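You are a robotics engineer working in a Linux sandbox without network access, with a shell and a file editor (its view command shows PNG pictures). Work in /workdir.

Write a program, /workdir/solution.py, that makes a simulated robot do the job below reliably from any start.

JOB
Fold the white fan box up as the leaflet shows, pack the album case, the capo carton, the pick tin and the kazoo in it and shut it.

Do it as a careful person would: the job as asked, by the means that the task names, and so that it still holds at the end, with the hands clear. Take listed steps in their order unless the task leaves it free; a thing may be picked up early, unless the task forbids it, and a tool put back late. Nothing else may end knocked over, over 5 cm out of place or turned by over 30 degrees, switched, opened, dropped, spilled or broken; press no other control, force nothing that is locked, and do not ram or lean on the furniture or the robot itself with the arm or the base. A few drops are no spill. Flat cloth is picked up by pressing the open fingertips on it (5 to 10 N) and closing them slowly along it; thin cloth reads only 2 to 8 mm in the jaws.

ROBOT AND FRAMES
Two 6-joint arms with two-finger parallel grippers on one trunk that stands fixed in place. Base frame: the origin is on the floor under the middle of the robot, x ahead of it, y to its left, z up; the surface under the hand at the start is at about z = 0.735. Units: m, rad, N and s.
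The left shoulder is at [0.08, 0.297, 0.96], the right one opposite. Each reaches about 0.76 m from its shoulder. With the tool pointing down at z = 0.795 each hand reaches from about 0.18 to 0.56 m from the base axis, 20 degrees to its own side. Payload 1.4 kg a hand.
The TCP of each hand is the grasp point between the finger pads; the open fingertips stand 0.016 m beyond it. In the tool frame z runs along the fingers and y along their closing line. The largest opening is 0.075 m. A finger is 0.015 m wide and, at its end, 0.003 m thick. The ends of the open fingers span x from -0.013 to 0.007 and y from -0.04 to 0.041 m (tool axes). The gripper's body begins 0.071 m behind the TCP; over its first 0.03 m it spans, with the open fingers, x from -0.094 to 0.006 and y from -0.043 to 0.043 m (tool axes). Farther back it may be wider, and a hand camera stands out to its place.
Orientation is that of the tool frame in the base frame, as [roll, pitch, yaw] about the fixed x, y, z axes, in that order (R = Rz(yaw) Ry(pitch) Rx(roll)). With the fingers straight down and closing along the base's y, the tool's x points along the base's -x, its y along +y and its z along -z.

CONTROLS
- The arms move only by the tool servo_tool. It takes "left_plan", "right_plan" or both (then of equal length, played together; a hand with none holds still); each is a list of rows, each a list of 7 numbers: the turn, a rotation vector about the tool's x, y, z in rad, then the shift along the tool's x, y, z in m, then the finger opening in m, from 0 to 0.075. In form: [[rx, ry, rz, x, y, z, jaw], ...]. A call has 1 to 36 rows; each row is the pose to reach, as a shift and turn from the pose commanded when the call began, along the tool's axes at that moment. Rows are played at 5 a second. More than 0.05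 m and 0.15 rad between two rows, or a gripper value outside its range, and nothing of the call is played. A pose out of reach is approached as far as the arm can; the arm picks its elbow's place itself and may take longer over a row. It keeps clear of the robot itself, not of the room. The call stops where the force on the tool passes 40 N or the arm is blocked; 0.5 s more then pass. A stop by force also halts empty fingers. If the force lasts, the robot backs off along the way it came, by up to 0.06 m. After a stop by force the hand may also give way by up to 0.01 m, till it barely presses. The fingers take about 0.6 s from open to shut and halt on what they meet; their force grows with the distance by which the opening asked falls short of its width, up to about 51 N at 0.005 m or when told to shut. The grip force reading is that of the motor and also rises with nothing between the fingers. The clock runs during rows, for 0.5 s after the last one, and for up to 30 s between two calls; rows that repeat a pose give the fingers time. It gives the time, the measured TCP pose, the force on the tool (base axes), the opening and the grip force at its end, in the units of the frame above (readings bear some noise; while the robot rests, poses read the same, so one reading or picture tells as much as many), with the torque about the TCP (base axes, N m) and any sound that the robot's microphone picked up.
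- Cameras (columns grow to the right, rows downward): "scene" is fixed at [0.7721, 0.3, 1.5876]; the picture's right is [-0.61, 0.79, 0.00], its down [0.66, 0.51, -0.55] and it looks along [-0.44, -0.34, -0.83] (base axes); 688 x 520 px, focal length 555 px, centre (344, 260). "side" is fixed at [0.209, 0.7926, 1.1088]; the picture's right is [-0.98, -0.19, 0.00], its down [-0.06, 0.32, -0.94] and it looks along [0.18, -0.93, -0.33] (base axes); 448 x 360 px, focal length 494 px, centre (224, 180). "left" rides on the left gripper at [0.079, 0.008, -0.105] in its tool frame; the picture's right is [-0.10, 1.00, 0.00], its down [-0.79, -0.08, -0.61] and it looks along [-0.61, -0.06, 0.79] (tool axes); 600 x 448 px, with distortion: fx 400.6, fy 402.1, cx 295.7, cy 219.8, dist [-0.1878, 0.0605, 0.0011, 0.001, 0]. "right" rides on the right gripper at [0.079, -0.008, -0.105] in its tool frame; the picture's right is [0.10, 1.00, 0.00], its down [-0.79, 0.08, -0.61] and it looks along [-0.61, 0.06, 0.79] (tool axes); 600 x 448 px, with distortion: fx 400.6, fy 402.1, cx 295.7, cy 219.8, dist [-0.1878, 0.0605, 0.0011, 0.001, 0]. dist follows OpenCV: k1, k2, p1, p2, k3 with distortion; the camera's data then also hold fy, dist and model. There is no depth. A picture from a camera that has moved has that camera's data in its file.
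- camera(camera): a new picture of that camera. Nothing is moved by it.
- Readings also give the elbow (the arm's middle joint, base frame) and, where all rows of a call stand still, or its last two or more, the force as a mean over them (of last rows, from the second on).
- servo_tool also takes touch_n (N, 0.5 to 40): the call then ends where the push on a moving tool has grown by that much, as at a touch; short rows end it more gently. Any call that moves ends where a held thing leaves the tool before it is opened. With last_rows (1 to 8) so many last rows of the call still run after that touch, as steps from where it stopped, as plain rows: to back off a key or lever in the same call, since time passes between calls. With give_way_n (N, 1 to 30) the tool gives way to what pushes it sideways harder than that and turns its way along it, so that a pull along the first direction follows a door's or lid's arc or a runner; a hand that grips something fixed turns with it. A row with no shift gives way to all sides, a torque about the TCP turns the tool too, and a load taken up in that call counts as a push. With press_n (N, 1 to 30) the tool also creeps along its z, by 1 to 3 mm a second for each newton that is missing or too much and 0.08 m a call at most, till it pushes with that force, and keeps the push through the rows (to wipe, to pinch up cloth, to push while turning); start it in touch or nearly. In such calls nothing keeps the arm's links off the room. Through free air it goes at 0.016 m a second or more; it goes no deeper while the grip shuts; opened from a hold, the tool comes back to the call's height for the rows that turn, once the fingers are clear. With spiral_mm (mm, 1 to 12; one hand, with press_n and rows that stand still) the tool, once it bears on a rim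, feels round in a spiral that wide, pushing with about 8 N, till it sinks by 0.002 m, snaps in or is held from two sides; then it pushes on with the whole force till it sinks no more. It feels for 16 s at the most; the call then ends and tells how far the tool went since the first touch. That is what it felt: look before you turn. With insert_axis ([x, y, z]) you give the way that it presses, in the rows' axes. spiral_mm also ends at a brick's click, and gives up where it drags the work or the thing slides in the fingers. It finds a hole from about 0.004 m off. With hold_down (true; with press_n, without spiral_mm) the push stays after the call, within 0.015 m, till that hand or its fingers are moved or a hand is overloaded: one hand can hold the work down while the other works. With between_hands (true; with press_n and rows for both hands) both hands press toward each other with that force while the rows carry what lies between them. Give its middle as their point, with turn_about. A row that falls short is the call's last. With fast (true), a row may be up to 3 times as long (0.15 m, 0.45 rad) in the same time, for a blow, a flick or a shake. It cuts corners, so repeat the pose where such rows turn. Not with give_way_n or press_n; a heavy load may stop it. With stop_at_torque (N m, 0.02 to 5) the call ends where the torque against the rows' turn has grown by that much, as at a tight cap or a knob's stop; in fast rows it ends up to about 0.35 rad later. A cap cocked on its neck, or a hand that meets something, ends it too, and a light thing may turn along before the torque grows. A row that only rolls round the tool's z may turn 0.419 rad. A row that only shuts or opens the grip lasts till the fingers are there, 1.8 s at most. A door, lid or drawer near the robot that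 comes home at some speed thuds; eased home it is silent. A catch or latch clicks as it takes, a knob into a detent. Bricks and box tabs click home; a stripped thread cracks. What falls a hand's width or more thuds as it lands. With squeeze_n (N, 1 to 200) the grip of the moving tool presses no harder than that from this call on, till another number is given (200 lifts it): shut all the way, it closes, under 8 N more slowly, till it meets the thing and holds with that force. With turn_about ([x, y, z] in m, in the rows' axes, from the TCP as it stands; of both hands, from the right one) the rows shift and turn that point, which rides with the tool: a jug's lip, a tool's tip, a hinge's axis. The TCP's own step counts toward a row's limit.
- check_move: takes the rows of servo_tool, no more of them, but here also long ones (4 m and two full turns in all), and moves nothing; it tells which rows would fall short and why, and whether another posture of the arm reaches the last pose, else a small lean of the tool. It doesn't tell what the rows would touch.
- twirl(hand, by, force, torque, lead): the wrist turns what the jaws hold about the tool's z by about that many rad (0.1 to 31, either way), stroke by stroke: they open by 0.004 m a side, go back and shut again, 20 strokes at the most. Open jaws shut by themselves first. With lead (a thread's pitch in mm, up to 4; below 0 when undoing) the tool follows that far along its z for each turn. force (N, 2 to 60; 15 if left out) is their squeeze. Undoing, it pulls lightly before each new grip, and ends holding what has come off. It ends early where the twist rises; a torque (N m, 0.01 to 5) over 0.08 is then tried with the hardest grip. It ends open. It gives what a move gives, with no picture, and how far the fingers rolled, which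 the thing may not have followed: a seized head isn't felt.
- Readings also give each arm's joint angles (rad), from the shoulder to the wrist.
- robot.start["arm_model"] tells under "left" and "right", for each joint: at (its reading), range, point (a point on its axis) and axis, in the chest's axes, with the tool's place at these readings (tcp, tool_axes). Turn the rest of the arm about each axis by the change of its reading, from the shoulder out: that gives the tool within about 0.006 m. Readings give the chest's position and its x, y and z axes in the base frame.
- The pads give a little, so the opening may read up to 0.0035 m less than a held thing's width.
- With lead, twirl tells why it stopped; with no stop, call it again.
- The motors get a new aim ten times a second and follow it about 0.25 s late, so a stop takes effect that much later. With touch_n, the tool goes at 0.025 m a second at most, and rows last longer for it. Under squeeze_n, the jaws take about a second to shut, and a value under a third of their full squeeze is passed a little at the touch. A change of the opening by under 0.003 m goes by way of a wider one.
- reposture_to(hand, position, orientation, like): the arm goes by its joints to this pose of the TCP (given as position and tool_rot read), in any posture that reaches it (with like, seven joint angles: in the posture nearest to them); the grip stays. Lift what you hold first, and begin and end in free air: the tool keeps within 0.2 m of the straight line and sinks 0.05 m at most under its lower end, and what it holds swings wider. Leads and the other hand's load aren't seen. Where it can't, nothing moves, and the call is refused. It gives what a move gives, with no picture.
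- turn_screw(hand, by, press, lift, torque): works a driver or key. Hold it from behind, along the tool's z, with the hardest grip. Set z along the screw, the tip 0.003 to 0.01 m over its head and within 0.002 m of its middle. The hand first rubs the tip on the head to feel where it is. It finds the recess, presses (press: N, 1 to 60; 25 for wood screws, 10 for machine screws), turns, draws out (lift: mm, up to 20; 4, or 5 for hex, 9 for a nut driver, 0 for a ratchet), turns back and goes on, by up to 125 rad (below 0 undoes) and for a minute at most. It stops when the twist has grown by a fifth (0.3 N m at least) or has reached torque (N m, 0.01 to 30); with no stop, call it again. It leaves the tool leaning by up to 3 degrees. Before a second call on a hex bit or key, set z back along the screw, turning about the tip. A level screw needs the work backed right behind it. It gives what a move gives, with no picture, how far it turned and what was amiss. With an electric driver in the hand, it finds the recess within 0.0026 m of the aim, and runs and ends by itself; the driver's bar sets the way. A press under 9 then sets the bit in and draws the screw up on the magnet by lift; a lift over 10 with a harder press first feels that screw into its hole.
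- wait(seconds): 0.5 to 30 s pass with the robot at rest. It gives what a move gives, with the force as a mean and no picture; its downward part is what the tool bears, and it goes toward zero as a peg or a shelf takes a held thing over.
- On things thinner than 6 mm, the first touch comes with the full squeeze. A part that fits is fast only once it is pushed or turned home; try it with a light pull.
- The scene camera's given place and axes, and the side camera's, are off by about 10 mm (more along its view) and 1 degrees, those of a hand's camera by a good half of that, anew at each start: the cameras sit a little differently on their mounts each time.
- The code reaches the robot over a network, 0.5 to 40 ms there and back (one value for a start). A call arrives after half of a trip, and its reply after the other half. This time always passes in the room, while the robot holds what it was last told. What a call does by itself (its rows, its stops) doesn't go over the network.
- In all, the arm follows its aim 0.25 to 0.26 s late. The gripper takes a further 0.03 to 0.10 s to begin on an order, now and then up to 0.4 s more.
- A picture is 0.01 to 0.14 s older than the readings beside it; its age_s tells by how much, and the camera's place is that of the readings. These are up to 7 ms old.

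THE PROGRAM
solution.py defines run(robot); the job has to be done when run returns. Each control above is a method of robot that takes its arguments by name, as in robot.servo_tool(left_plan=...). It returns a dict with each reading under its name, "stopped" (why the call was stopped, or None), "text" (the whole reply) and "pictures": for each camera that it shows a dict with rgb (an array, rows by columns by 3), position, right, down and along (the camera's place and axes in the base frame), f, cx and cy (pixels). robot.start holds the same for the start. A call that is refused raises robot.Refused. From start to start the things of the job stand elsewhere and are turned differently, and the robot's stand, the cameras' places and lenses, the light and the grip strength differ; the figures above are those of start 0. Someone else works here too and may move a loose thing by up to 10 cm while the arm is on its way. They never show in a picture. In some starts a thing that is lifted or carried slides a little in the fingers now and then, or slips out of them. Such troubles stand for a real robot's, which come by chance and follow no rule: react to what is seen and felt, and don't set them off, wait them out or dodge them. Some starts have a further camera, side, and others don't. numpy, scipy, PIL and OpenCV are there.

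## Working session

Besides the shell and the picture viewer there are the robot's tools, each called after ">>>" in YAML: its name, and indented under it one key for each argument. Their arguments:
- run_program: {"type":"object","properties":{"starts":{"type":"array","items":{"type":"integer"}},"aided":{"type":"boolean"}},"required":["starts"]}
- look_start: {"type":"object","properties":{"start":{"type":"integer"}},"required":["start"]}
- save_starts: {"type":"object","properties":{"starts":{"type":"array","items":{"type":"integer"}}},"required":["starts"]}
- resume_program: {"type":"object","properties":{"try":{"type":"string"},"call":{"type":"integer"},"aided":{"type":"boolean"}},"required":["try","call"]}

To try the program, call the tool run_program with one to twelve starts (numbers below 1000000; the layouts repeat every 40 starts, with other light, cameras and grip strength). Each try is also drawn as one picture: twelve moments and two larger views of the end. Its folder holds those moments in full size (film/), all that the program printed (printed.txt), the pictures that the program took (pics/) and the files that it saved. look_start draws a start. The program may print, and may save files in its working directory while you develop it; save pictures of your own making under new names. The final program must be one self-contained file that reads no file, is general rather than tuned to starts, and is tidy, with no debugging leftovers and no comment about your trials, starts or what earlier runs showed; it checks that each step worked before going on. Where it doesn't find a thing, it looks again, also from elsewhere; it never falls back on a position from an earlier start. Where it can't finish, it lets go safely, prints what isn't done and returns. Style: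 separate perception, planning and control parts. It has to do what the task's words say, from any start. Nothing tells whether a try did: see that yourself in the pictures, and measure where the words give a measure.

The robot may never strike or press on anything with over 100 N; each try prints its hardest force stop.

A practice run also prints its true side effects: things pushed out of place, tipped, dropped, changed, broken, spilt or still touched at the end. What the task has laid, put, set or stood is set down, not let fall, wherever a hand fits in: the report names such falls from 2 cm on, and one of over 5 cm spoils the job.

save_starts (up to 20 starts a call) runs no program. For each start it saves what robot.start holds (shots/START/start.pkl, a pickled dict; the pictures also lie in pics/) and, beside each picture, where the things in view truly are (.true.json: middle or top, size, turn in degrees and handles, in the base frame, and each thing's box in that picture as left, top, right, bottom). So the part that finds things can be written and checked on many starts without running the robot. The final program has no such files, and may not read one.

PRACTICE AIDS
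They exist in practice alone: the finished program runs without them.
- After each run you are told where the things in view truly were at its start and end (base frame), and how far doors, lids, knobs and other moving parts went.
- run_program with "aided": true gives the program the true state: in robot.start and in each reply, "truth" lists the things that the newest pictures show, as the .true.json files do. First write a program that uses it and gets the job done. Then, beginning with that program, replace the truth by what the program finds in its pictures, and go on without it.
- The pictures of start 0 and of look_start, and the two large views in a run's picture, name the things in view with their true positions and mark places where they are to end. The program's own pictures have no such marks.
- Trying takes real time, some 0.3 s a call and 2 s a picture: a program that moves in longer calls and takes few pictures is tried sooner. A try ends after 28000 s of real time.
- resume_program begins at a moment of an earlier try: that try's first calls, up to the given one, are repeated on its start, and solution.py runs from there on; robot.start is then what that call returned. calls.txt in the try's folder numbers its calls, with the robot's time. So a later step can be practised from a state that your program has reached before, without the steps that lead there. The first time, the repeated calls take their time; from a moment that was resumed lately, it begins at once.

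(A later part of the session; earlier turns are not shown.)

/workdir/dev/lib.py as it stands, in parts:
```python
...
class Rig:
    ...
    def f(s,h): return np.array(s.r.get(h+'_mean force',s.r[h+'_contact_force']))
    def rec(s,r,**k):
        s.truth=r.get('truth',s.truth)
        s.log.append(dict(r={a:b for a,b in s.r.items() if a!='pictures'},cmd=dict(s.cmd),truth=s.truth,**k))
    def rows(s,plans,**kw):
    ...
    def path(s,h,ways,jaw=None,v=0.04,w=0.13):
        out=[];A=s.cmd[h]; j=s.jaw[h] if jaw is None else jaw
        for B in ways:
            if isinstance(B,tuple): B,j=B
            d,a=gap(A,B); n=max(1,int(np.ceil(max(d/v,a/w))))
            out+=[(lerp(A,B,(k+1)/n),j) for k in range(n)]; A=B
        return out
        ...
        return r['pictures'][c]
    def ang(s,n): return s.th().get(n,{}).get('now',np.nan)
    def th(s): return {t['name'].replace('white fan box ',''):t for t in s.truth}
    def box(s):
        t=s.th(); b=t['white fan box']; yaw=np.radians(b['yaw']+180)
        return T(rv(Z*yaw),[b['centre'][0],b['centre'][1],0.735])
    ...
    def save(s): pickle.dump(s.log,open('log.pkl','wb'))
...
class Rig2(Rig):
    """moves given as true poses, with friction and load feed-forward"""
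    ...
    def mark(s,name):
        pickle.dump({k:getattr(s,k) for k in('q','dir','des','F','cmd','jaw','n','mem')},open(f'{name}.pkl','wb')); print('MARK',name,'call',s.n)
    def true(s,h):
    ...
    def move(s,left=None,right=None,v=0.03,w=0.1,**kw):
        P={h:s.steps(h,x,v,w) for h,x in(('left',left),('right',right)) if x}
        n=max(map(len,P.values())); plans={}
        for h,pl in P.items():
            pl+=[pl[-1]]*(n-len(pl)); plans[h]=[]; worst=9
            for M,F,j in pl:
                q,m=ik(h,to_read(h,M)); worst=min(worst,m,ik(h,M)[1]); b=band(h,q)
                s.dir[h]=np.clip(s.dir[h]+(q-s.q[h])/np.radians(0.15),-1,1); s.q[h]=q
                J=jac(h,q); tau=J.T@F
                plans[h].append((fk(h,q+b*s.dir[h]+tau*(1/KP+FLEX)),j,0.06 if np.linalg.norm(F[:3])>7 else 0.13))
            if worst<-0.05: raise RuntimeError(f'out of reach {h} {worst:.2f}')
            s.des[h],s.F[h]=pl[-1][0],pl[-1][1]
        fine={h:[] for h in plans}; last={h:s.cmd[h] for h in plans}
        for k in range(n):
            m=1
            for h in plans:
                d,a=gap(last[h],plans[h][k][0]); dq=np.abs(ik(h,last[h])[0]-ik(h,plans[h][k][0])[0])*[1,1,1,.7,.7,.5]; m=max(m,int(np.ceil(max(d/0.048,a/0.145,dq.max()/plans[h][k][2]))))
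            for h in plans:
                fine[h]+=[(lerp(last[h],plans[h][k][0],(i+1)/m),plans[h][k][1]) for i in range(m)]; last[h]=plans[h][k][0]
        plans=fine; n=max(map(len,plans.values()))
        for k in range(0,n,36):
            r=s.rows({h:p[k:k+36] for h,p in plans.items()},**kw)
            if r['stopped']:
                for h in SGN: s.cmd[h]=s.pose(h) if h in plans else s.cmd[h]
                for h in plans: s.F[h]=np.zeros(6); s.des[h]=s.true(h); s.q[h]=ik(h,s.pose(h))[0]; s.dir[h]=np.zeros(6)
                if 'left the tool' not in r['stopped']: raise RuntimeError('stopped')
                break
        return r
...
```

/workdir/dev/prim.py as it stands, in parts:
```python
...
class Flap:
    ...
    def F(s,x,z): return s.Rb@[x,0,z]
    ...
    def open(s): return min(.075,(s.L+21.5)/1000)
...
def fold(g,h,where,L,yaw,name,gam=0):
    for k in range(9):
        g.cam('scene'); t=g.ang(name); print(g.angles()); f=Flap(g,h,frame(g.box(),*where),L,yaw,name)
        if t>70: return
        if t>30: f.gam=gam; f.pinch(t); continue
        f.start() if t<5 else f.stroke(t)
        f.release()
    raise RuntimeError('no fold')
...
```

>>> resume_program:
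  try: "029_start0"
  call: 11
  aided: true

```text
start 0: the program crashed; ended at 89 s after 25 calls; force stops 0; side effects: none; picture: runs/032_start0/film.png
truly, at the start (base frame, m): white fan box middle [0.335, -0.064, 0.736], turned -172.0 degrees; album case middle [0.357, 0.255, 0.754], turned -84.0 degrees; white fan box inside top [0.335, -0.066, 0.738], turned -172.0 degrees; capo carton middle [0.432, 0.265, 0.755], turned -81.0 degrees; pick tin middle [0.279, 0.245, 0.753], turned -87.0 degrees; kazoo middle [0.501, 0.274, 0.756], turned -86.0 degrees; white fan box right side middle [0.218, -0.081, 0.736], turned to 0.0 degrees (shut 90.0, open 0.0); white fan box front wall middle [0.32, 0.043, 0.736], turned to -0.0 degrees (shut 90.0, open 0.0); white fan box right front ear middle [0.203, 0.026, 0.736], turned to -0.0 degrees (shut 90.0, open 0.0); white fan box wall top middle [0.316, 0.073, 0.736], turned to -0.0 degrees (shut 90.0, open 0.0); white fan box inner wall middle [0.312, 0.102, 0.736], turned to 0.0 degrees (shut 90.0, open 0.0); white fan box right back ear middle [0.233, -0.187, 0.736], turned to 0.0 degrees (shut 90.0, open 0.0); white fan box back wall middle [0.35, -0.171, 0.736], turned to -0.0 degrees (shut 90.0, open 0.0); white fan box left side middle [0.452, -0.048, 0.736], turned to 0.0 degrees (shut 90.0, open 0.0); white fan box left front ear middle [0.437, 0.059, 0.736], turned to -0.0 degrees (shut 90.0, open 0.0); goods board middle [0.39, 0.259, 0.739], turned -82.0 degrees
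truly, at the end (base frame, m): white fan box middle [0.358, -0.149, 0.737], turned -171.0 degrees; album case middle [0.357, 0.255, 0.754], turned -84.0 degrees; white fan box inside top [0.358, -0.151, 0.738], turned -171.0 degrees; capo carton middle [0.432, 0.265, 0.755], turned -81.0 degrees; pick tin middle [0.279, 0.245, 0.753], turned -87.0 degrees; kazoo middle [0.501, 0.274, 0.756], turned -86.0 degrees; white fan box left side middle [0.454, -0.134, 0.763], turned to 77.6 degrees (shut 90.0, open 0.0); white fan box left back ear middle [0.471, -0.24, 0.762], turned to 0.1 degrees (shut 90.0, open 0.0); white fan box left front ear middle [0.438, -0.028, 0.762], turned to -0.0 degrees (shut 90.0, open 0.0); white fan box back wall middle [0.375, -0.256, 0.737], turned to -0.0 degrees (shut 90.0, open 0.0); white fan box front wall middle [0.342, -0.042, 0.737], turned to 0.1 degrees (shut 90.0, open 0.0); white fan box wall top middle [0.337, -0.013, 0.737], turned to -0.1 degrees (shut 90.0, open 0.0); white fan box left lid wing middle [0.497, -0.345, 0.737], turned to 0.2 degrees (shut 90.0, open 0.0); goods board middle [0.39, 0.259, 0.739], turned -82.0 degrees; white fan box inner wall middle [0.332, 0.016, 0.737], turned to -0.0 degrees (shut 90.0, open 0.0); box leaflet middle [0.715, -0.119, 0.868], turned -91.0 degrees
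truly, parts that move: white fan box right side turns from 90 (shut) to 0 (open) degrees: 0 at the start, 0 to 1.1 on the way, 1.1 at the end; white fan box front wall turns from 90 (shut) to 0 (open) degrees: -0 at the start, -0 to 0.3 on the way, 0.1 at the end; white fan box right front ear turns from 90 (shut) to 0 (open) degrees: -0 at the start, -0 to 0.3 on the way, 0.3 at the end; white fan box wall top turns from 90 (shut) to 0 (open) degrees: -0 at the start, -0.1 to -0 on the way, -0.1 at the end; white fan box inner wall turns from 90 (shut) to 0 (open) degrees: 0 at the start, 0 to 0 on the way, -0 at the end; white fan box right back ear turns from 90 (shut) to 0 (open) degrees: 0 at the start, 0 to 0.2 on the way, 0.2 at the end; white fan box back wall turns from 90 (shut) to 0 (open) degrees: -0 at the start, -0 to 0.1 on the way, -0 at the end; white fan box left side turns from 90 (shut) to 0 (open) degrees: 0 at the start, 0 to 131.4 on the way, 77.6 at the end
_run_module_as_main
  File "<frozen runpy>", line 88, in _run_code
  File "solution.py", line 9, in run
    fold(g,'right',(-91.5,-20,180),53.5,-90,'right side',-20)
    ~~~~^^^^^^^^^^^^^^^^^^^^^^^^^^^^^^^^^^^^^^^^^^^^^^^^^^^^^
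  File "/workdir/dev/prim.py", line 67, in fold
    f.start() if t<5 else f.stroke(t)
                          ~~~~~~~~^^^
  File "/workdir/dev/prim.py", line 53, in stroke
    s.grip(t0,G,N,P); s.swing(t0,-4,G,N,P,range(4,45,4),(12,1))
    ~~~~~~^^^^^^^^^^
  File "/workdir/dev/prim.py", line 50, in grip
    s.go([dict(M=s.M(-11,50,-1,s.pa(w)),jaw=w,F=[0,0,0]),s.M(-11,8,-1,s.pa(w)),dict(M=s.M(-11,2,-1,s.pa(w)),F=[0,0,-N],at=s.pa(w)),dict(M=s.M(-5,2,-1,s.pa(w1)),F=s.F(-P,-N),at=s.pa(w1),jaw=.02,n=7)],squeeze_n=G); s.st('grip')
    ~~~~^^^^^^^^^^^^^^^^^^^^^^^^^^^^^^^^^^^^^^^^^^^^^^^^^^^^^^^^^^^^^^^^^^^^^^^^^^^^^^^^^^^^^^^^^^^^^^^^^^^^^^^^^^^^^^^^^^^^^^^^^^^^^^^^^^^^^^^^^^^^^^^^^^^^^^^^^^^^^^^^^^^^^^^^^^^^^^^^^^^^^^^^^^^^^^^^^^^^^^^^^^^
  File "/workdir/dev/prim.py", line 13, in go
    def go(s,W,**k): return s.g.move(**{s.h:W},**k)
                            ~~~~~~~~^^^^^^^^^^^^^^^
  File "/workdir/dev/lib.py", line 135, in move
    d,a=gap(last[h],plans[h][k][0]); dq=np.abs(ik(h,last[h])[0]-ik(h,plans[h][k][0])[0])*[1,1,1,.7,.7,.5]; m=max(m,int(np.ceil(max(d/0.048,a/0.145,dq.max()/plans[h][k][2]))))
        ~~~^^^^^^^^^^^^^^^^^^^^^^^^
  File "/workdir/dev/lib.py", line 7, in gap
    def gap(A,B): return np.linalg.norm(B[:3,3]-A[:3,3]),np.linalg.norm(vr(A[:3,:3].T@B[:3,:3]))
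                                                                        ~~^^^^^^^^^^^^^^^^^^^^^
  File "/workdir/dev/kin.py", line 10, in vr
    def vr(R): return Rot.from_matrix(R).as_rotvec()
                      ~~~~~~~~~~~~~~~^^^
  File "scipy/spatial/transform/_rotation.pyx", line 1159, in scipy.spatial.transform._rotation.Rotation.from_matrix
    u, s, vh = gufunc(a, signature=signature)
               ~~~~~~^^^^^^^^^^^^^^^^^^^^^^^^
    raise LinAlgError("SVD did not converge")
numpy.linalg.LinAlgError: SVD did not converge
```

```bash
cd /workdir; head -22 runs/032_start0/printed.txt; python3 - <<'E'
s=open('/workdir/dev/lib.py').read()
s=s.replace("s.truth=r.get('truth',s.truth)\n","s.truth=list({t['name']:t for t in (s.truth or [])+r.get('truth',[])}.values())\n")
s=s.replace(".get('now',np.nan)",".get('now',0.)")
s=s.replace("for k in('q','dir','des','F','cmd','jaw','n','mem')","for k in('q','dir','des','F','cmd','jaw','n','mem','truth')")
s=s.replace("s.des[h],s.F[h]=pl[-1][0],pl[-1][1]","s.des[h],s.F[h]=pl[-1][0],pl[-1][1]")
s+='''
def guarded(fn):
    import traceback
    def run(robot):
        np.set_printoptions(precision=1); G=[]
        try: fn(robot,G)
        except Exception as e:
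            if type(robot).__name__=='Dry' and 'no fold' not in str(e): raise
            print('EXC',repr(e),[f'{f.name}:{f.lineno}' for f in traceback.extract_tb(e.__traceback__)][1:])
        finally:
            if G: G[0].save()
    return run
'''
open('/workdir/dev/lib.py','w').write(s)
E
cat > solution.py <<'E'
import sys; sys.path.insert(0,'/workdir/dev')
from prim import *
@guarded
def run(robot,G):
    g=Rig2(robot,'/workdir/runs/032_start0/far.pkl'); G.append(g); B=g.mem['B']
    fold(g,'right',(-91.5,-20,180),53.5,-90,'right side',-20)
    g.mem['B']=g.box(); g.mark('near')
E
grep MARK runs/032_start0/printed.txt
```

```text
box [0.381, -0.142, 0.736] y-173.0 t0 | 
  squeeze: w=67.8 gf=8.8 A[-23.4   0.3   0.8] B[44.4 -0.3 -0.1] f=[ 6.9  0.6 18.8] 2.4
  top: w=56.7 gf=0.1 A[-11.    0.5   3.5] B[40.1 -0.1 28.1] f=[ 4.4 -0.1 14.6] 11.4
box [0.372, -0.143, 0.736] y-173.0 t0 | LS=11
  grip: w=64.5 gf=10.8 A[-11.5   2.1   1.1] B[53.   2.4 -0.5] f=[ 5.   1.2 13.6] 12.3
  top: w=48.9 gf=13.2 A[-3.   3.9  5.6] B[34.1  3.3 37.4] f=[-0.2  0.4 11.6] 46.0
box [0.364, -0.145, 0.737] y-172.0 t0 | LS=22
  grip: w=58.6 gf=4.9 A[-9.7  2.   1.1] B[48.9  2.2 -0.5] f=[ 3.6  1.1 11.3] 22.2
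  top: w=45.6 gf=4.3 A[-1.3  3.6  5.5] B[33.2  3.1 35.3] f=[ 0.6 -0.4 12.3] 65.8
box [0.359, -0.147, 0.736] y-172.0 t0 | LS=35
  grip: w=49.1 gf=3.7 A[-6.7  3.4  1.5] B[42.4  3.4  0.4] f=[2.9 0.6 9. ] 36.3
  lean: w=38.9 gf=6.2 A[-1.1  3.8  2.7] B[36.6  3.5 12.4] f=[ 1.3  1.  10.6] 55.9
  pinch: w=2.4 gf=31.5 A[2.  1.4 3.9] B[4.2 1.4 4.6] f=[2.4 0.1 4.3] 108.1
  over: w=3.5 gf=37.0 A[-4.4  1.3  8.8] B[-2.   1.3 11.4] f=[ 1.9  3.7 14.1] 130.1
  held: w=3.0 gf=34.2 A[-4.8  1.8  8.1] B[-2.7  1.8 10.3] f=[ 1.5  1.1 12.2] 131.4
box [0.358, -0.149, 0.737] y-171.0 t0 | LS=78
MARK far call 35
box [0.358, -0.149, 0.737] y-171.0 t0 | LS=78
numpy/linalg/_linalg.py:2431: RuntimeWarning: invalid value encountered in det
  r = _umath_linalg.det(a, signature=signature)
Traceback (most recent call last):
MARK far call 35
```

>>> resume_program:
  try: "032_start0"
  call: 35
  aided: true

```text
start 0: the program ran to its end; ended at 93 s after 2 calls; force stops 0; side effects: none; picture: runs/033_start0/film.png
truly, at the start (base frame, m): white fan box middle [0.335, -0.064, 0.736], turned -172.0 degrees; album case middle [0.357, 0.255, 0.754], turned -84.0 degrees; white fan box inside top [0.335, -0.066, 0.738], turned -172.0 degrees; capo carton middle [0.432, 0.265, 0.755], turned -81.0 degrees; pick tin middle [0.279, 0.245, 0.753], turned -87.0 degrees; kazoo middle [0.501, 0.274, 0.756], turned -86.0 degrees; white fan box right side middle [0.218, -0.081, 0.736], turned to 0.0 degrees (shut 90.0, open 0.0); white fan box front wall middle [0.32, 0.043, 0.736], turned to -0.0 degrees (shut 90.0, open 0.0); white fan box right front ear middle [0.203, 0.026, 0.736], turned to -0.0 degrees (shut 90.0, open 0.0); white fan box wall top middle [0.316, 0.073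, 0.736], turned to -0.0 degrees (shut 90.0, open 0.0); white fan box inner wall middle [0.312, 0.102, 0.736], turned to 0.0 degrees (shut 90.0, open 0.0); white fan box right back ear middle [0.233, -0.187, 0.736], turned to 0.0 degrees (shut 90.0, open 0.0); white fan box back wall middle [0.35, -0.171, 0.736], turned to -0.0 degrees (shut 90.0, open 0.0); white fan box left side middle [0.452, -0.048, 0.736], turned to 0.0 degrees (shut 90.0, open 0.0); white fan box left front ear middle [0.437, 0.059, 0.736], turned to -0.0 degrees (shut 90.0, open 0.0); goods board middle [0.39, 0.259, 0.739], turned -82.0 degrees
truly, at the end (base frame, m): white fan box middle [0.358, -0.149, 0.737], turned -171.0 degrees; album case middle [0.357, 0.255, 0.754], turned -84.0 degrees; white fan box inside top [0.358, -0.151, 0.738], turned -171.0 degrees; capo carton middle [0.432, 0.265, 0.755], turned -81.0 degrees; pick tin middle [0.279, 0.245, 0.753], turned -87.0 degrees; kazoo middle [0.501, 0.274, 0.756], turned -86.0 degrees; white fan box right side middle [0.241, -0.167, 0.737], turned to 1.1 degrees (shut 90.0, open 0.0); white fan box right back ear middle [0.258, -0.274, 0.737], turned to 0.5 degrees (shut 90.0, open 0.0); white fan box right front ear middle [0.225, -0.061, 0.737], turned to 0.3 degrees (shut 90.0, open 0.0); white fan box back wall middle [0.375, -0.256, 0.737], turned to -0.0 degrees (shut 90.0, open 0.0); white fan box front wall middle [0.342, -0.042, 0.737], turned to 0.1 degrees (shut 90.0, open 0.0); white fan box wall top middle [0.337, -0.013, 0.737], turned to -0.1 degrees (shut 90.0, open 0.0); white fan box left side middle [0.454, -0.134, 0.763], turned to 77.6 degrees (shut 90.0, open 0.0); white fan box right lid wing middle [0.285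, -0.378, 0.737], turned to 0.6 degrees (shut 90.0, open 0.0); white fan box inner wall middle [0.332, 0.016, 0.737], turned to -0.0 degrees (shut 90.0, open 0.0); white fan box left back ear middle [0.471, -0.24, 0.762], turned to 0.1 degrees (shut 90.0, open 0.0)
truly, parts that move: white fan box right side turns from 90 (shut) to 0 (open) degrees: 0 at the start, 0 to 1.1 on the way, 1.1 at the end; white fan box front wall turns from 90 (shut) to 0 (open) degrees: -0 at the start, -0 to 0.3 on the way, 0.1 at the end; white fan box right front ear turns from 90 (shut) to 0 (open) degrees: -0 at the start, -0 to 0.3 on the way, 0.3 at the end; white fan box wall top turns from 90 (shut) to 0 (open) degrees: -0 at the start, -0.1 to -0 on the way, -0.1 at the end; white fan box inner wall turns from 90 (shut) to 0 (open) degrees: 0 at the start, 0 to 0 on the way, -0 at the end; white fan box right back ear turns from 90 (shut) to 0 (open) degrees: 0 at the start, 0 to 0.5 on the way, 0.5 at the end; white fan box back wall turns from 90 (shut) to 0 (open) degrees: -0 at the start, -0 to 0.1 on the way, -0 at the end; white fan box left side turns from 90 (shut) to 0 (open) degrees: 0 at the start, 0 to 131.4 on the way, 77.6 at the end
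box [0.358, -0.149, 0.737] y-171.0 t0 | LS=78
  stopped: stopped in row 16 (right hand): the arm was blocked (arm near the robot's body); the commanded pose is now the measured one
EXC RuntimeError('stopped') ['run:6', 'fold:67', 'start:22', 'go:13', 'move:144']
```

```bash
cd /workdir; ls dev runs | head -100; wc -l dev/*.py solution.py
```

```text
dev:
__pycache__
dry.py
fit0.pkl
fit0.py
fit1.py
kin.py
layouts.py
lib.py
model.py
mont.py
over.py
plot.py
prim.py
topv.py
v
vis.py

runs:
003_start0
004_start0
005_start0
006_start0
007_start0
007_start17
008_start0
009_start0
010_start0
011_start0
012_start0
013_start0
014_start0
015_start0
016_start0
017_start0
018_start0
019_start0
020_start0
021_start0
022_start0
023_start0
024_start0
025_start0
026_start0
027_start0
028_start0
029_start0
030_start0
031_start0
032_start0
033_start0
   30 dev/dry.py
   87 dev/fit0.py
   32 dev/fit1.py
   54 dev/kin.py
   16 dev/layouts.py
  161 dev/lib.py
   13 dev/model.py
   12 dev/mont.py
   19 dev/over.py
    8 dev/plot.py
   89 dev/prim.py
   12 dev/topv.py
   19 dev/vis.py
    7 solution.py
  559 total
```

```bash
cd /workdir; cat dev/kin.py dev/lib.py
```

```text
import numpy as np
from scipy.spatial.transform import Rotation as Rot
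BASE_X, BASE_Y, SH_Z, SH_R = 0.06, 0.3, 0.96, 0.02
UPPER, FORE, FORE_OFF, WRIST, TOOL_Z, TOOL_X = 0.264, 0.245, 0.06, 0.0737, 0.1668, 0.044
LO=np.array([-2.583,-1.536,0.035,-1.536,0.035,-2.059]); HI=np.array([3.019,2.059,3.054,1.536,3.107,2.059])
SGN={'left':1.0,'right':-1.0}
def rv(v):
    x,y,z=v; a=(x*x+y*y+z*z)**.5; K=np.array([[0,-z,y],[z,0,-x],[-y,x,0.]])
    return np.eye(3)+K if a<1e-9 else np.eye(3)+np.sin(a)/a*K+(1-np.cos(a))/a/a*K@K
def vr(R): return Rot.from_matrix(R).as_rotvec()
def rpy(a): return Rot.from_euler('xyz',a).as_matrix()
def unit(v):
    v=np.asarray(v,float); return v/np.linalg.norm(v)
def T(R,p):
    M=np.eye(4); M[:3,:3]=R; M[:3,3]=p; return M
def inv(M): return T(M[:3,:3].T,-M[:3,:3].T@M[:3,3])
X,Y,Z=np.eye(3)
DOWN=np.diag([-1.,1,-1])
def fk(side,q,full=False):
    s=SGN[side]; psi=-s*q[0]
    r=np.array([np.cos(psi),np.sin(psi),0]); a=np.cross(Z,r)
    d=lambda t: np.sin(t)*r+np.cos(t)*Z
    b=np.array([BASE_X,s*BASE_Y,SH_Z]); sh=b+SH_R*r
    el=sh+UPPER*d(q[1]); t=q[1]+q[2]
    w=el+FORE*d(t)+FORE_OFF*d(t-np.pi/2); t+=q[3]
    c=w+WRIST*d(t)
    ax6=s*d(t-np.pi/2)
    R=np.column_stack([np.cross(a,d(t)),a,d(t)])
    R=rv(ax6*(q[4]-np.pi/2))@R
    R=R@rv(-s*Z*q[5])
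    p=c+R@[TOOL_X,0,TOOL_Z]
    if full: return T(R,p),[b,sh,el,w,c,c],[-s*Z,a,a,a,ax6,-s*R[:,2]]
    return T(R,p)
def ik(side,M):
    s=SGN[side]; R=M[:3,:3]; c=M[:3,3]-R@[TOOL_X,0,TOOL_Z]
    psi=np.arctan2(c[1]-s*BASE_Y,c[0]-BASE_X)
    r=np.array([np.cos(psi),np.sin(psi),0]); a=np.cross(Z,r)
    z=R[:,2]; t=np.arctan2(z@r,z[2])%(2*np.pi)
    d=np.sin(t)*r+np.cos(t)*Z
    q5=np.pi/2+s*np.arcsin(np.clip(z@a,-1,1))
    R0=rv(s*(-np.cos(t)*r+np.sin(t)*Z)*(q5-np.pi/2))@np.column_stack([np.cross(a,d),a,d])
    q6=-s*np.arctan2(R[:,0]@R0[:,1],R[:,0]@R0[:,0])
    w=c-WRIST*d-np.array([BASE_X,s*BASE_Y,SH_Z])-SH_R*r
    L=np.hypot(w@r,w[2]); F=np.hypot(FORE,FORE_OFF)
    cs=(L*L-UPPER**2-F*F)/(2*UPPER*F)
    over=max(0,cs-1)
    e=np.arccos(np.clip(cs,-1,1))
    q2=np.arctan2(w@r,w[2])-np.arctan2(F*np.sin(e),UPPER+F*np.cos(e))
    q3=e+np.arctan2(FORE_OFF,FORE)
    q=np.array([-s*psi,q2,q3,t-q2-q3,q5,q6])
    margin=min((q-LO).min(),(HI-q).min(),e-0.25-over)
    return q,margin
def q6(r,side): return np.delete(np.array(r[side+'_joint angles']),2)
def pose(r,side): return T(rpy(r[side+'_tool_rot']),r[side+'_position'])
import pickle, time
import numpy as np
from kin import *
np.set_printoptions(precision=4,suppress=True,linewidth=170)
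def lerp(A,B,f):
    return T(A[:3,:3]@rv(f*vr(A[:3,:3].T@B[:3,:3])),A[:3,3]+f*(B[:3,3]-A[:3,3]))
def gap(A,B): return np.linalg.norm(B[:3,3]-A[:3,3]),np.linalg.norm(vr(A[:3,:3].T@B[:3,:3]))
def ori(yaw=0,lean=0,toward=0):
    """tool down, turned by yaw about z, then fingers leaned by `lean` toward heading `toward` (deg)"""
    t=np.radians(toward)
    return rv(np.radians(lean)*np.array([np.sin(t),-np.cos(t),0]))@rv(Z*np.radians(yaw))@DOWN
class Rig:
    def __init__(s,robot):
        s.robot=robot; s.r=robot.start; s.log=[]; s.n=0
        if 'left_position' not in s.r: s.r=robot.wait(seconds=0.5)
        s.cmd={h:pose(s.r,h) for h in SGN}; s.jaw={h:min(.075,s.r[h+'_width']) for h in SGN}
        s.truth=robot.start.get('truth')
    def pose(s,h): return pose(s.r,h)
    def p(s,h): return np.array(s.r[h+'_position'])
    def f(s,h): return np.array(s.r.get(h+'_mean force',s.r[h+'_contact_force']))
    def rec(s,r,**k):
        s.truth=list({t['name']:t for t in (s.truth or [])+r.get('truth',[])}.values())
        s.log.append(dict(r={a:b for a,b in s.r.items() if a!='pictures'},cmd=dict(s.cmd),truth=s.truth,**k))
    def rows(s,plans,**kw):
        a={}
        for h,pl in plans.items():
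            I=inv(s.cmd[h]); a[h+'_plan']=[[*map(float,vr((I@M)[:3,:3])),*map(float,(I@M)[:3,3]),float(j)] for M,j in pl]
        s.r=r=s.robot.servo_tool(**a,**kw); s.n+=1
        for h,pl in plans.items():
            s.cmd[h]=pl[-1][0] if not r['stopped'] else s.pose(h); s.jaw[h]=pl[-1][1]
        if r['stopped']: print('  stopped:',r['stopped'])
        for l in r['text'].split('\n'):
            if 'out of reach' in l: print('  !',l[:260]); s.rec(r); raise RuntimeError('short')
            if 'sound' in l or 'hear' in l: print('  *',l[:200])
        s.rec(r); return r
    def path(s,h,ways,jaw=None,v=0.04,w=0.13):
        out=[];A=s.cmd[h]; j=s.jaw[h] if jaw is None else jaw
        for B in ways:
            if isinstance(B,tuple): B,j=B
            d,a=gap(A,B); n=max(1,int(np.ceil(max(d/v,a/w))))
            out+=[(lerp(A,B,(k+1)/n),j) for k in range(n)]; A=B
        return out
    def go(s,h,*ways,jaw=None,v=0.04,w=0.13,hold=0,**kw):
        pl=s.path(h,ways,jaw,v,w); pl+=[pl[-1]]*hold
        for k in range(0,len(pl),36):
            r=s.rows({h:pl[k:k+36]},**kw)
            if r['stopped']: break
        return r
    def wait(s,t=0.5):
        s.r=s.robot.wait(seconds=t); s.n+=1; s.rec(s.r)
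    def cam(s,*cs):
        for c in cs:
            r=s.robot.camera(camera=c); s.n+=1; s.rec(r,cam=c,pic=r['pictures'][c],n=s.n)
        return r['pictures'][c]
    def ang(s,n): return s.th().get(n,{}).get('now',0.)
    def th(s): return {t['name'].replace('white fan box ',''):t for t in s.truth}
    def box(s):
        t=s.th(); b=t['white fan box']; yaw=np.radians(b['yaw']+180)
        return T(rv(Z*yaw),[b['centre'][0],b['centre'][1],0.735])
    def angles(s):
        t=s.th(); b=t['white fan box']
        return f"box {b['centre']} y{b['yaw']} t{b['tilt']} | "+' '.join(f"{''.join(w[0] for w in n.split()).upper()}={v['now']:.0f}" for n,v in sorted(t.items()) if 'now' in v and abs(v['now'])>0.4)
    def err(s,h):
        E=s.pose(h); C=s.cmd[h]
        return (E[:3,3]-C[:3,3])*1000,np.degrees(vr(E[:3,:3]@C[:3,:3].T))
    def save(s): pickle.dump(s.log,open('log.pkl','wb'))
def grav(h,q):
    M,pts,ax=fk(h,q,True)
    ms=[(1,(pts[1]+pts[2])/2,1.3),(2,(pts[2]+pts[3])/2,0.9),(3,pts[3]*.5+pts[4]*.5,0.45),(4,pts[4]+M[:3,2]*0.02,0.4),(5,pts[4]+M[:3,2]*0.08,0.55)]
    return np.array([sum(ax[j]@np.cross(p-pts[j],-Z*9.81*m) for k,p,m in ms if k>=j) for j in range(6)])
CAL0={'right':(np.radians([0.69,-0.32,-1.22,-0.83,1.6,-2.17]),np.radians([0,0.03,0.44,0.37,-0.36,0])),
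      'left':(np.radians([-0.63,1.73,-3.89,3.26,1.93,1.48]),np.radians([0,-0.07,0.37,1.56,-0.72,0]))}
def to_true(h,M):
    q=ik(h,M)[0]; return fk(h,q+CAL0[h][0]+CAL0[h][1]*grav(h,q))
def to_read(h,M):
    q=ik(h,M)[0]; return fk(h,q-CAL0[h][0]-CAL0[h][1]*grav(h,q))
def jac(h,q):
    M,pts,ax=fk(h,q,True)
    return np.array([np.r_[np.cross(a,M[:3,3]-p),a] for p,a in zip(pts,ax)]).T
def band(h,q): return np.radians([0.26,0.17+0.08*abs(grav(h,q)[1]),0.55,0.35,0.42,0.46])
KP=np.array([80,80,80,12,12,10.])
FLEX=np.radians([0.02,0.02,0.14,0.14,0.14,0.14])
TIP=np.array([0.003,0,0.016])
def wrench(M,F,at):
    F=np.atleast_2d(np.asarray(F,float)); at=np.atleast_2d(at)
    return np.r_[F.sum(0),np.cross(at@M[:3,:3].T,F).sum(0)]
class Rig2(Rig):
    """moves given as true poses, with friction and load feed-forward"""
    def __init__(s,robot,state=None):
        super().__init__(robot)
        s.q={h:ik(h,s.pose(h))[0] for h in SGN}; s.dir={h:np.zeros(6) for h in SGN}
        s.F={h:np.zeros(6) for h in SGN}; s.des={h:s.true(h) for h in SGN}; s.mem={}
        if state:
            import glob
            d=pickle.load(open(state,'rb')); s.__dict__.update(d)
        else:
            for h in SGN:
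                M=s.pose(h); s.r=robot.reposture_to(hand=h,position=list(M[:3,3]),orientation=list(s.r[h+'_tool_rot'])); s.cmd[h]=M; s.n+=1
    def mark(s,name):
        pickle.dump({k:getattr(s,k) for k in('q','dir','des','F','cmd','jaw','n','mem','truth')},open(f'{name}.pkl','wb')); print('MARK',name,'call',s.n)
    def true(s,h):
        if type(s.robot).__name__=='Dry' and hasattr(s,'des'): return s.des[h]
        q=ik(h,to_true(h,s.pose(h)))[0]; return fk(h,q-FLEX*(jac(h,q).T@s.F[h]))
    def tip(s,h,B=None,at=TIP):
        p=s.true(h)@np.r_[at,1]
        return (p if B is None else inv(B)@p)[:3]*1000
    def load(s,h):
        q=ik(h,s.pose(h))[0]; dq=ik(h,s.cmd[h])[0]-q-band(h,q)*s.dir[h]
        J=jac(h,q); J=J[:3]+np.cross(J[3:].T,s.pose(h)[:3,:3]@TIP).T
        w=1/(band(h,q)*KP); return np.linalg.lstsq(J.T*w[:,None],KP*dq*w,rcond=None)[0]
    def steps(s,h,ways,v,w):
        out=[];A=s.des[h];F=s.F[h];j=s.jaw[h]
        for W in ways:
            if not isinstance(W,dict): W={'M':W}
            Bm=W.get('M',A); F2=wrench(Bm,W['F'],W.get('at',TIP)) if 'F' in W else F; j2=W.get('jaw',j)
            d,a=gap(A,Bm); n=W.get('n') or max(1,int(np.ceil(max(d/W.get('v',v),a/w,np.linalg.norm(F2[:3]-F[:3])/4))))
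            out+=[(lerp(A,Bm,(k+1)/n),F+(F2-F)*(k+1)/n,j+(j2-j)*(k+1)/n if W.get('slow') else j2) for k in range(n)]; A,F,j=Bm,F2,j2
        return out
    def move(s,left=None,right=None,v=0.03,w=0.1,**kw):
        P={h:s.steps(h,x,v,w) for h,x in(('left',left),('right',right)) if x}
        n=max(map(len,P.values())); plans={}
        for h,pl in P.items():
            pl+=[pl[-1]]*(n-len(pl)); plans[h]=[]; worst=9
            for M,F,j in pl:
                q,m=ik(h,to_read(h,M)); worst=min(worst,m,ik(h,M)[1]); b=band(h,q)
                s.dir[h]=np.clip(s.dir[h]+(q-s.q[h])/np.radians(0.15),-1,1); s.q[h]=q
                J=jac(h,q); tau=J.T@F
                plans[h].append((fk(h,q+b*s.dir[h]+tau*(1/KP+FLEX)),j,0.06 if np.linalg.norm(F[:3])>7 else 0.13))
            if worst<-0.05: raise RuntimeError(f'out of reach {h} {worst:.2f}')
            s.des[h],s.F[h]=pl[-1][0],pl[-1][1]
        fine={h:[] for h in plans}; last={h:s.cmd[h] for h in plans}
        for k in range(n):
            m=1
            for h in plans:
                d,a=gap(last[h],plans[h][k][0]); dq=np.abs(ik(h,last[h])[0]-ik(h,plans[h][k][0])[0])*[1,1,1,.7,.7,.5]; m=max(m,int(np.ceil(max(d/0.048,a/0.145,dq.max()/plans[h][k][2]))))
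            for h in plans:
                fine[h]+=[(lerp(last[h],plans[h][k][0],(i+1)/m),plans[h][k][1]) for i in range(m)]; last[h]=plans[h][k][0]
        plans=fine; n=max(map(len,plans.values()))
        for k in range(0,n,36):
            r=s.rows({h:p[k:k+36] for h,p in plans.items()},**kw)
            if r['stopped']:
                for h in SGN: s.cmd[h]=s.pose(h) if h in plans else s.cmd[h]
                for h in plans: s.F[h]=np.zeros(6); s.des[h]=s.true(h); s.q[h]=ik(h,s.pose(h))[0]; s.dir[h]=np.zeros(6)
                if 'left the tool' not in r['stopped']: raise RuntimeError('stopped')
                break
        return r
def at(B,p,R,tip=TIP):
    """true tool pose with the tip at p (mm, box frame), R in box frame"""
    return B@T(R,np.asarray(p,float)/1000-R@tip)

def guarded(fn):
    import traceback
    def run(robot):
        np.set_printoptions(precision=1); G=[]
        try: fn(robot,G)
        except Exception as e:
            if type(robot).__name__=='Dry' and 'no fold' not in str(e): raise
            print('EXC',repr(e),[f'{f.name}:{f.lineno}' for f in traceback.extract_tb(e.__traceback__)][1:])
        finally:
            if G: G[0].save()
    return run
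```

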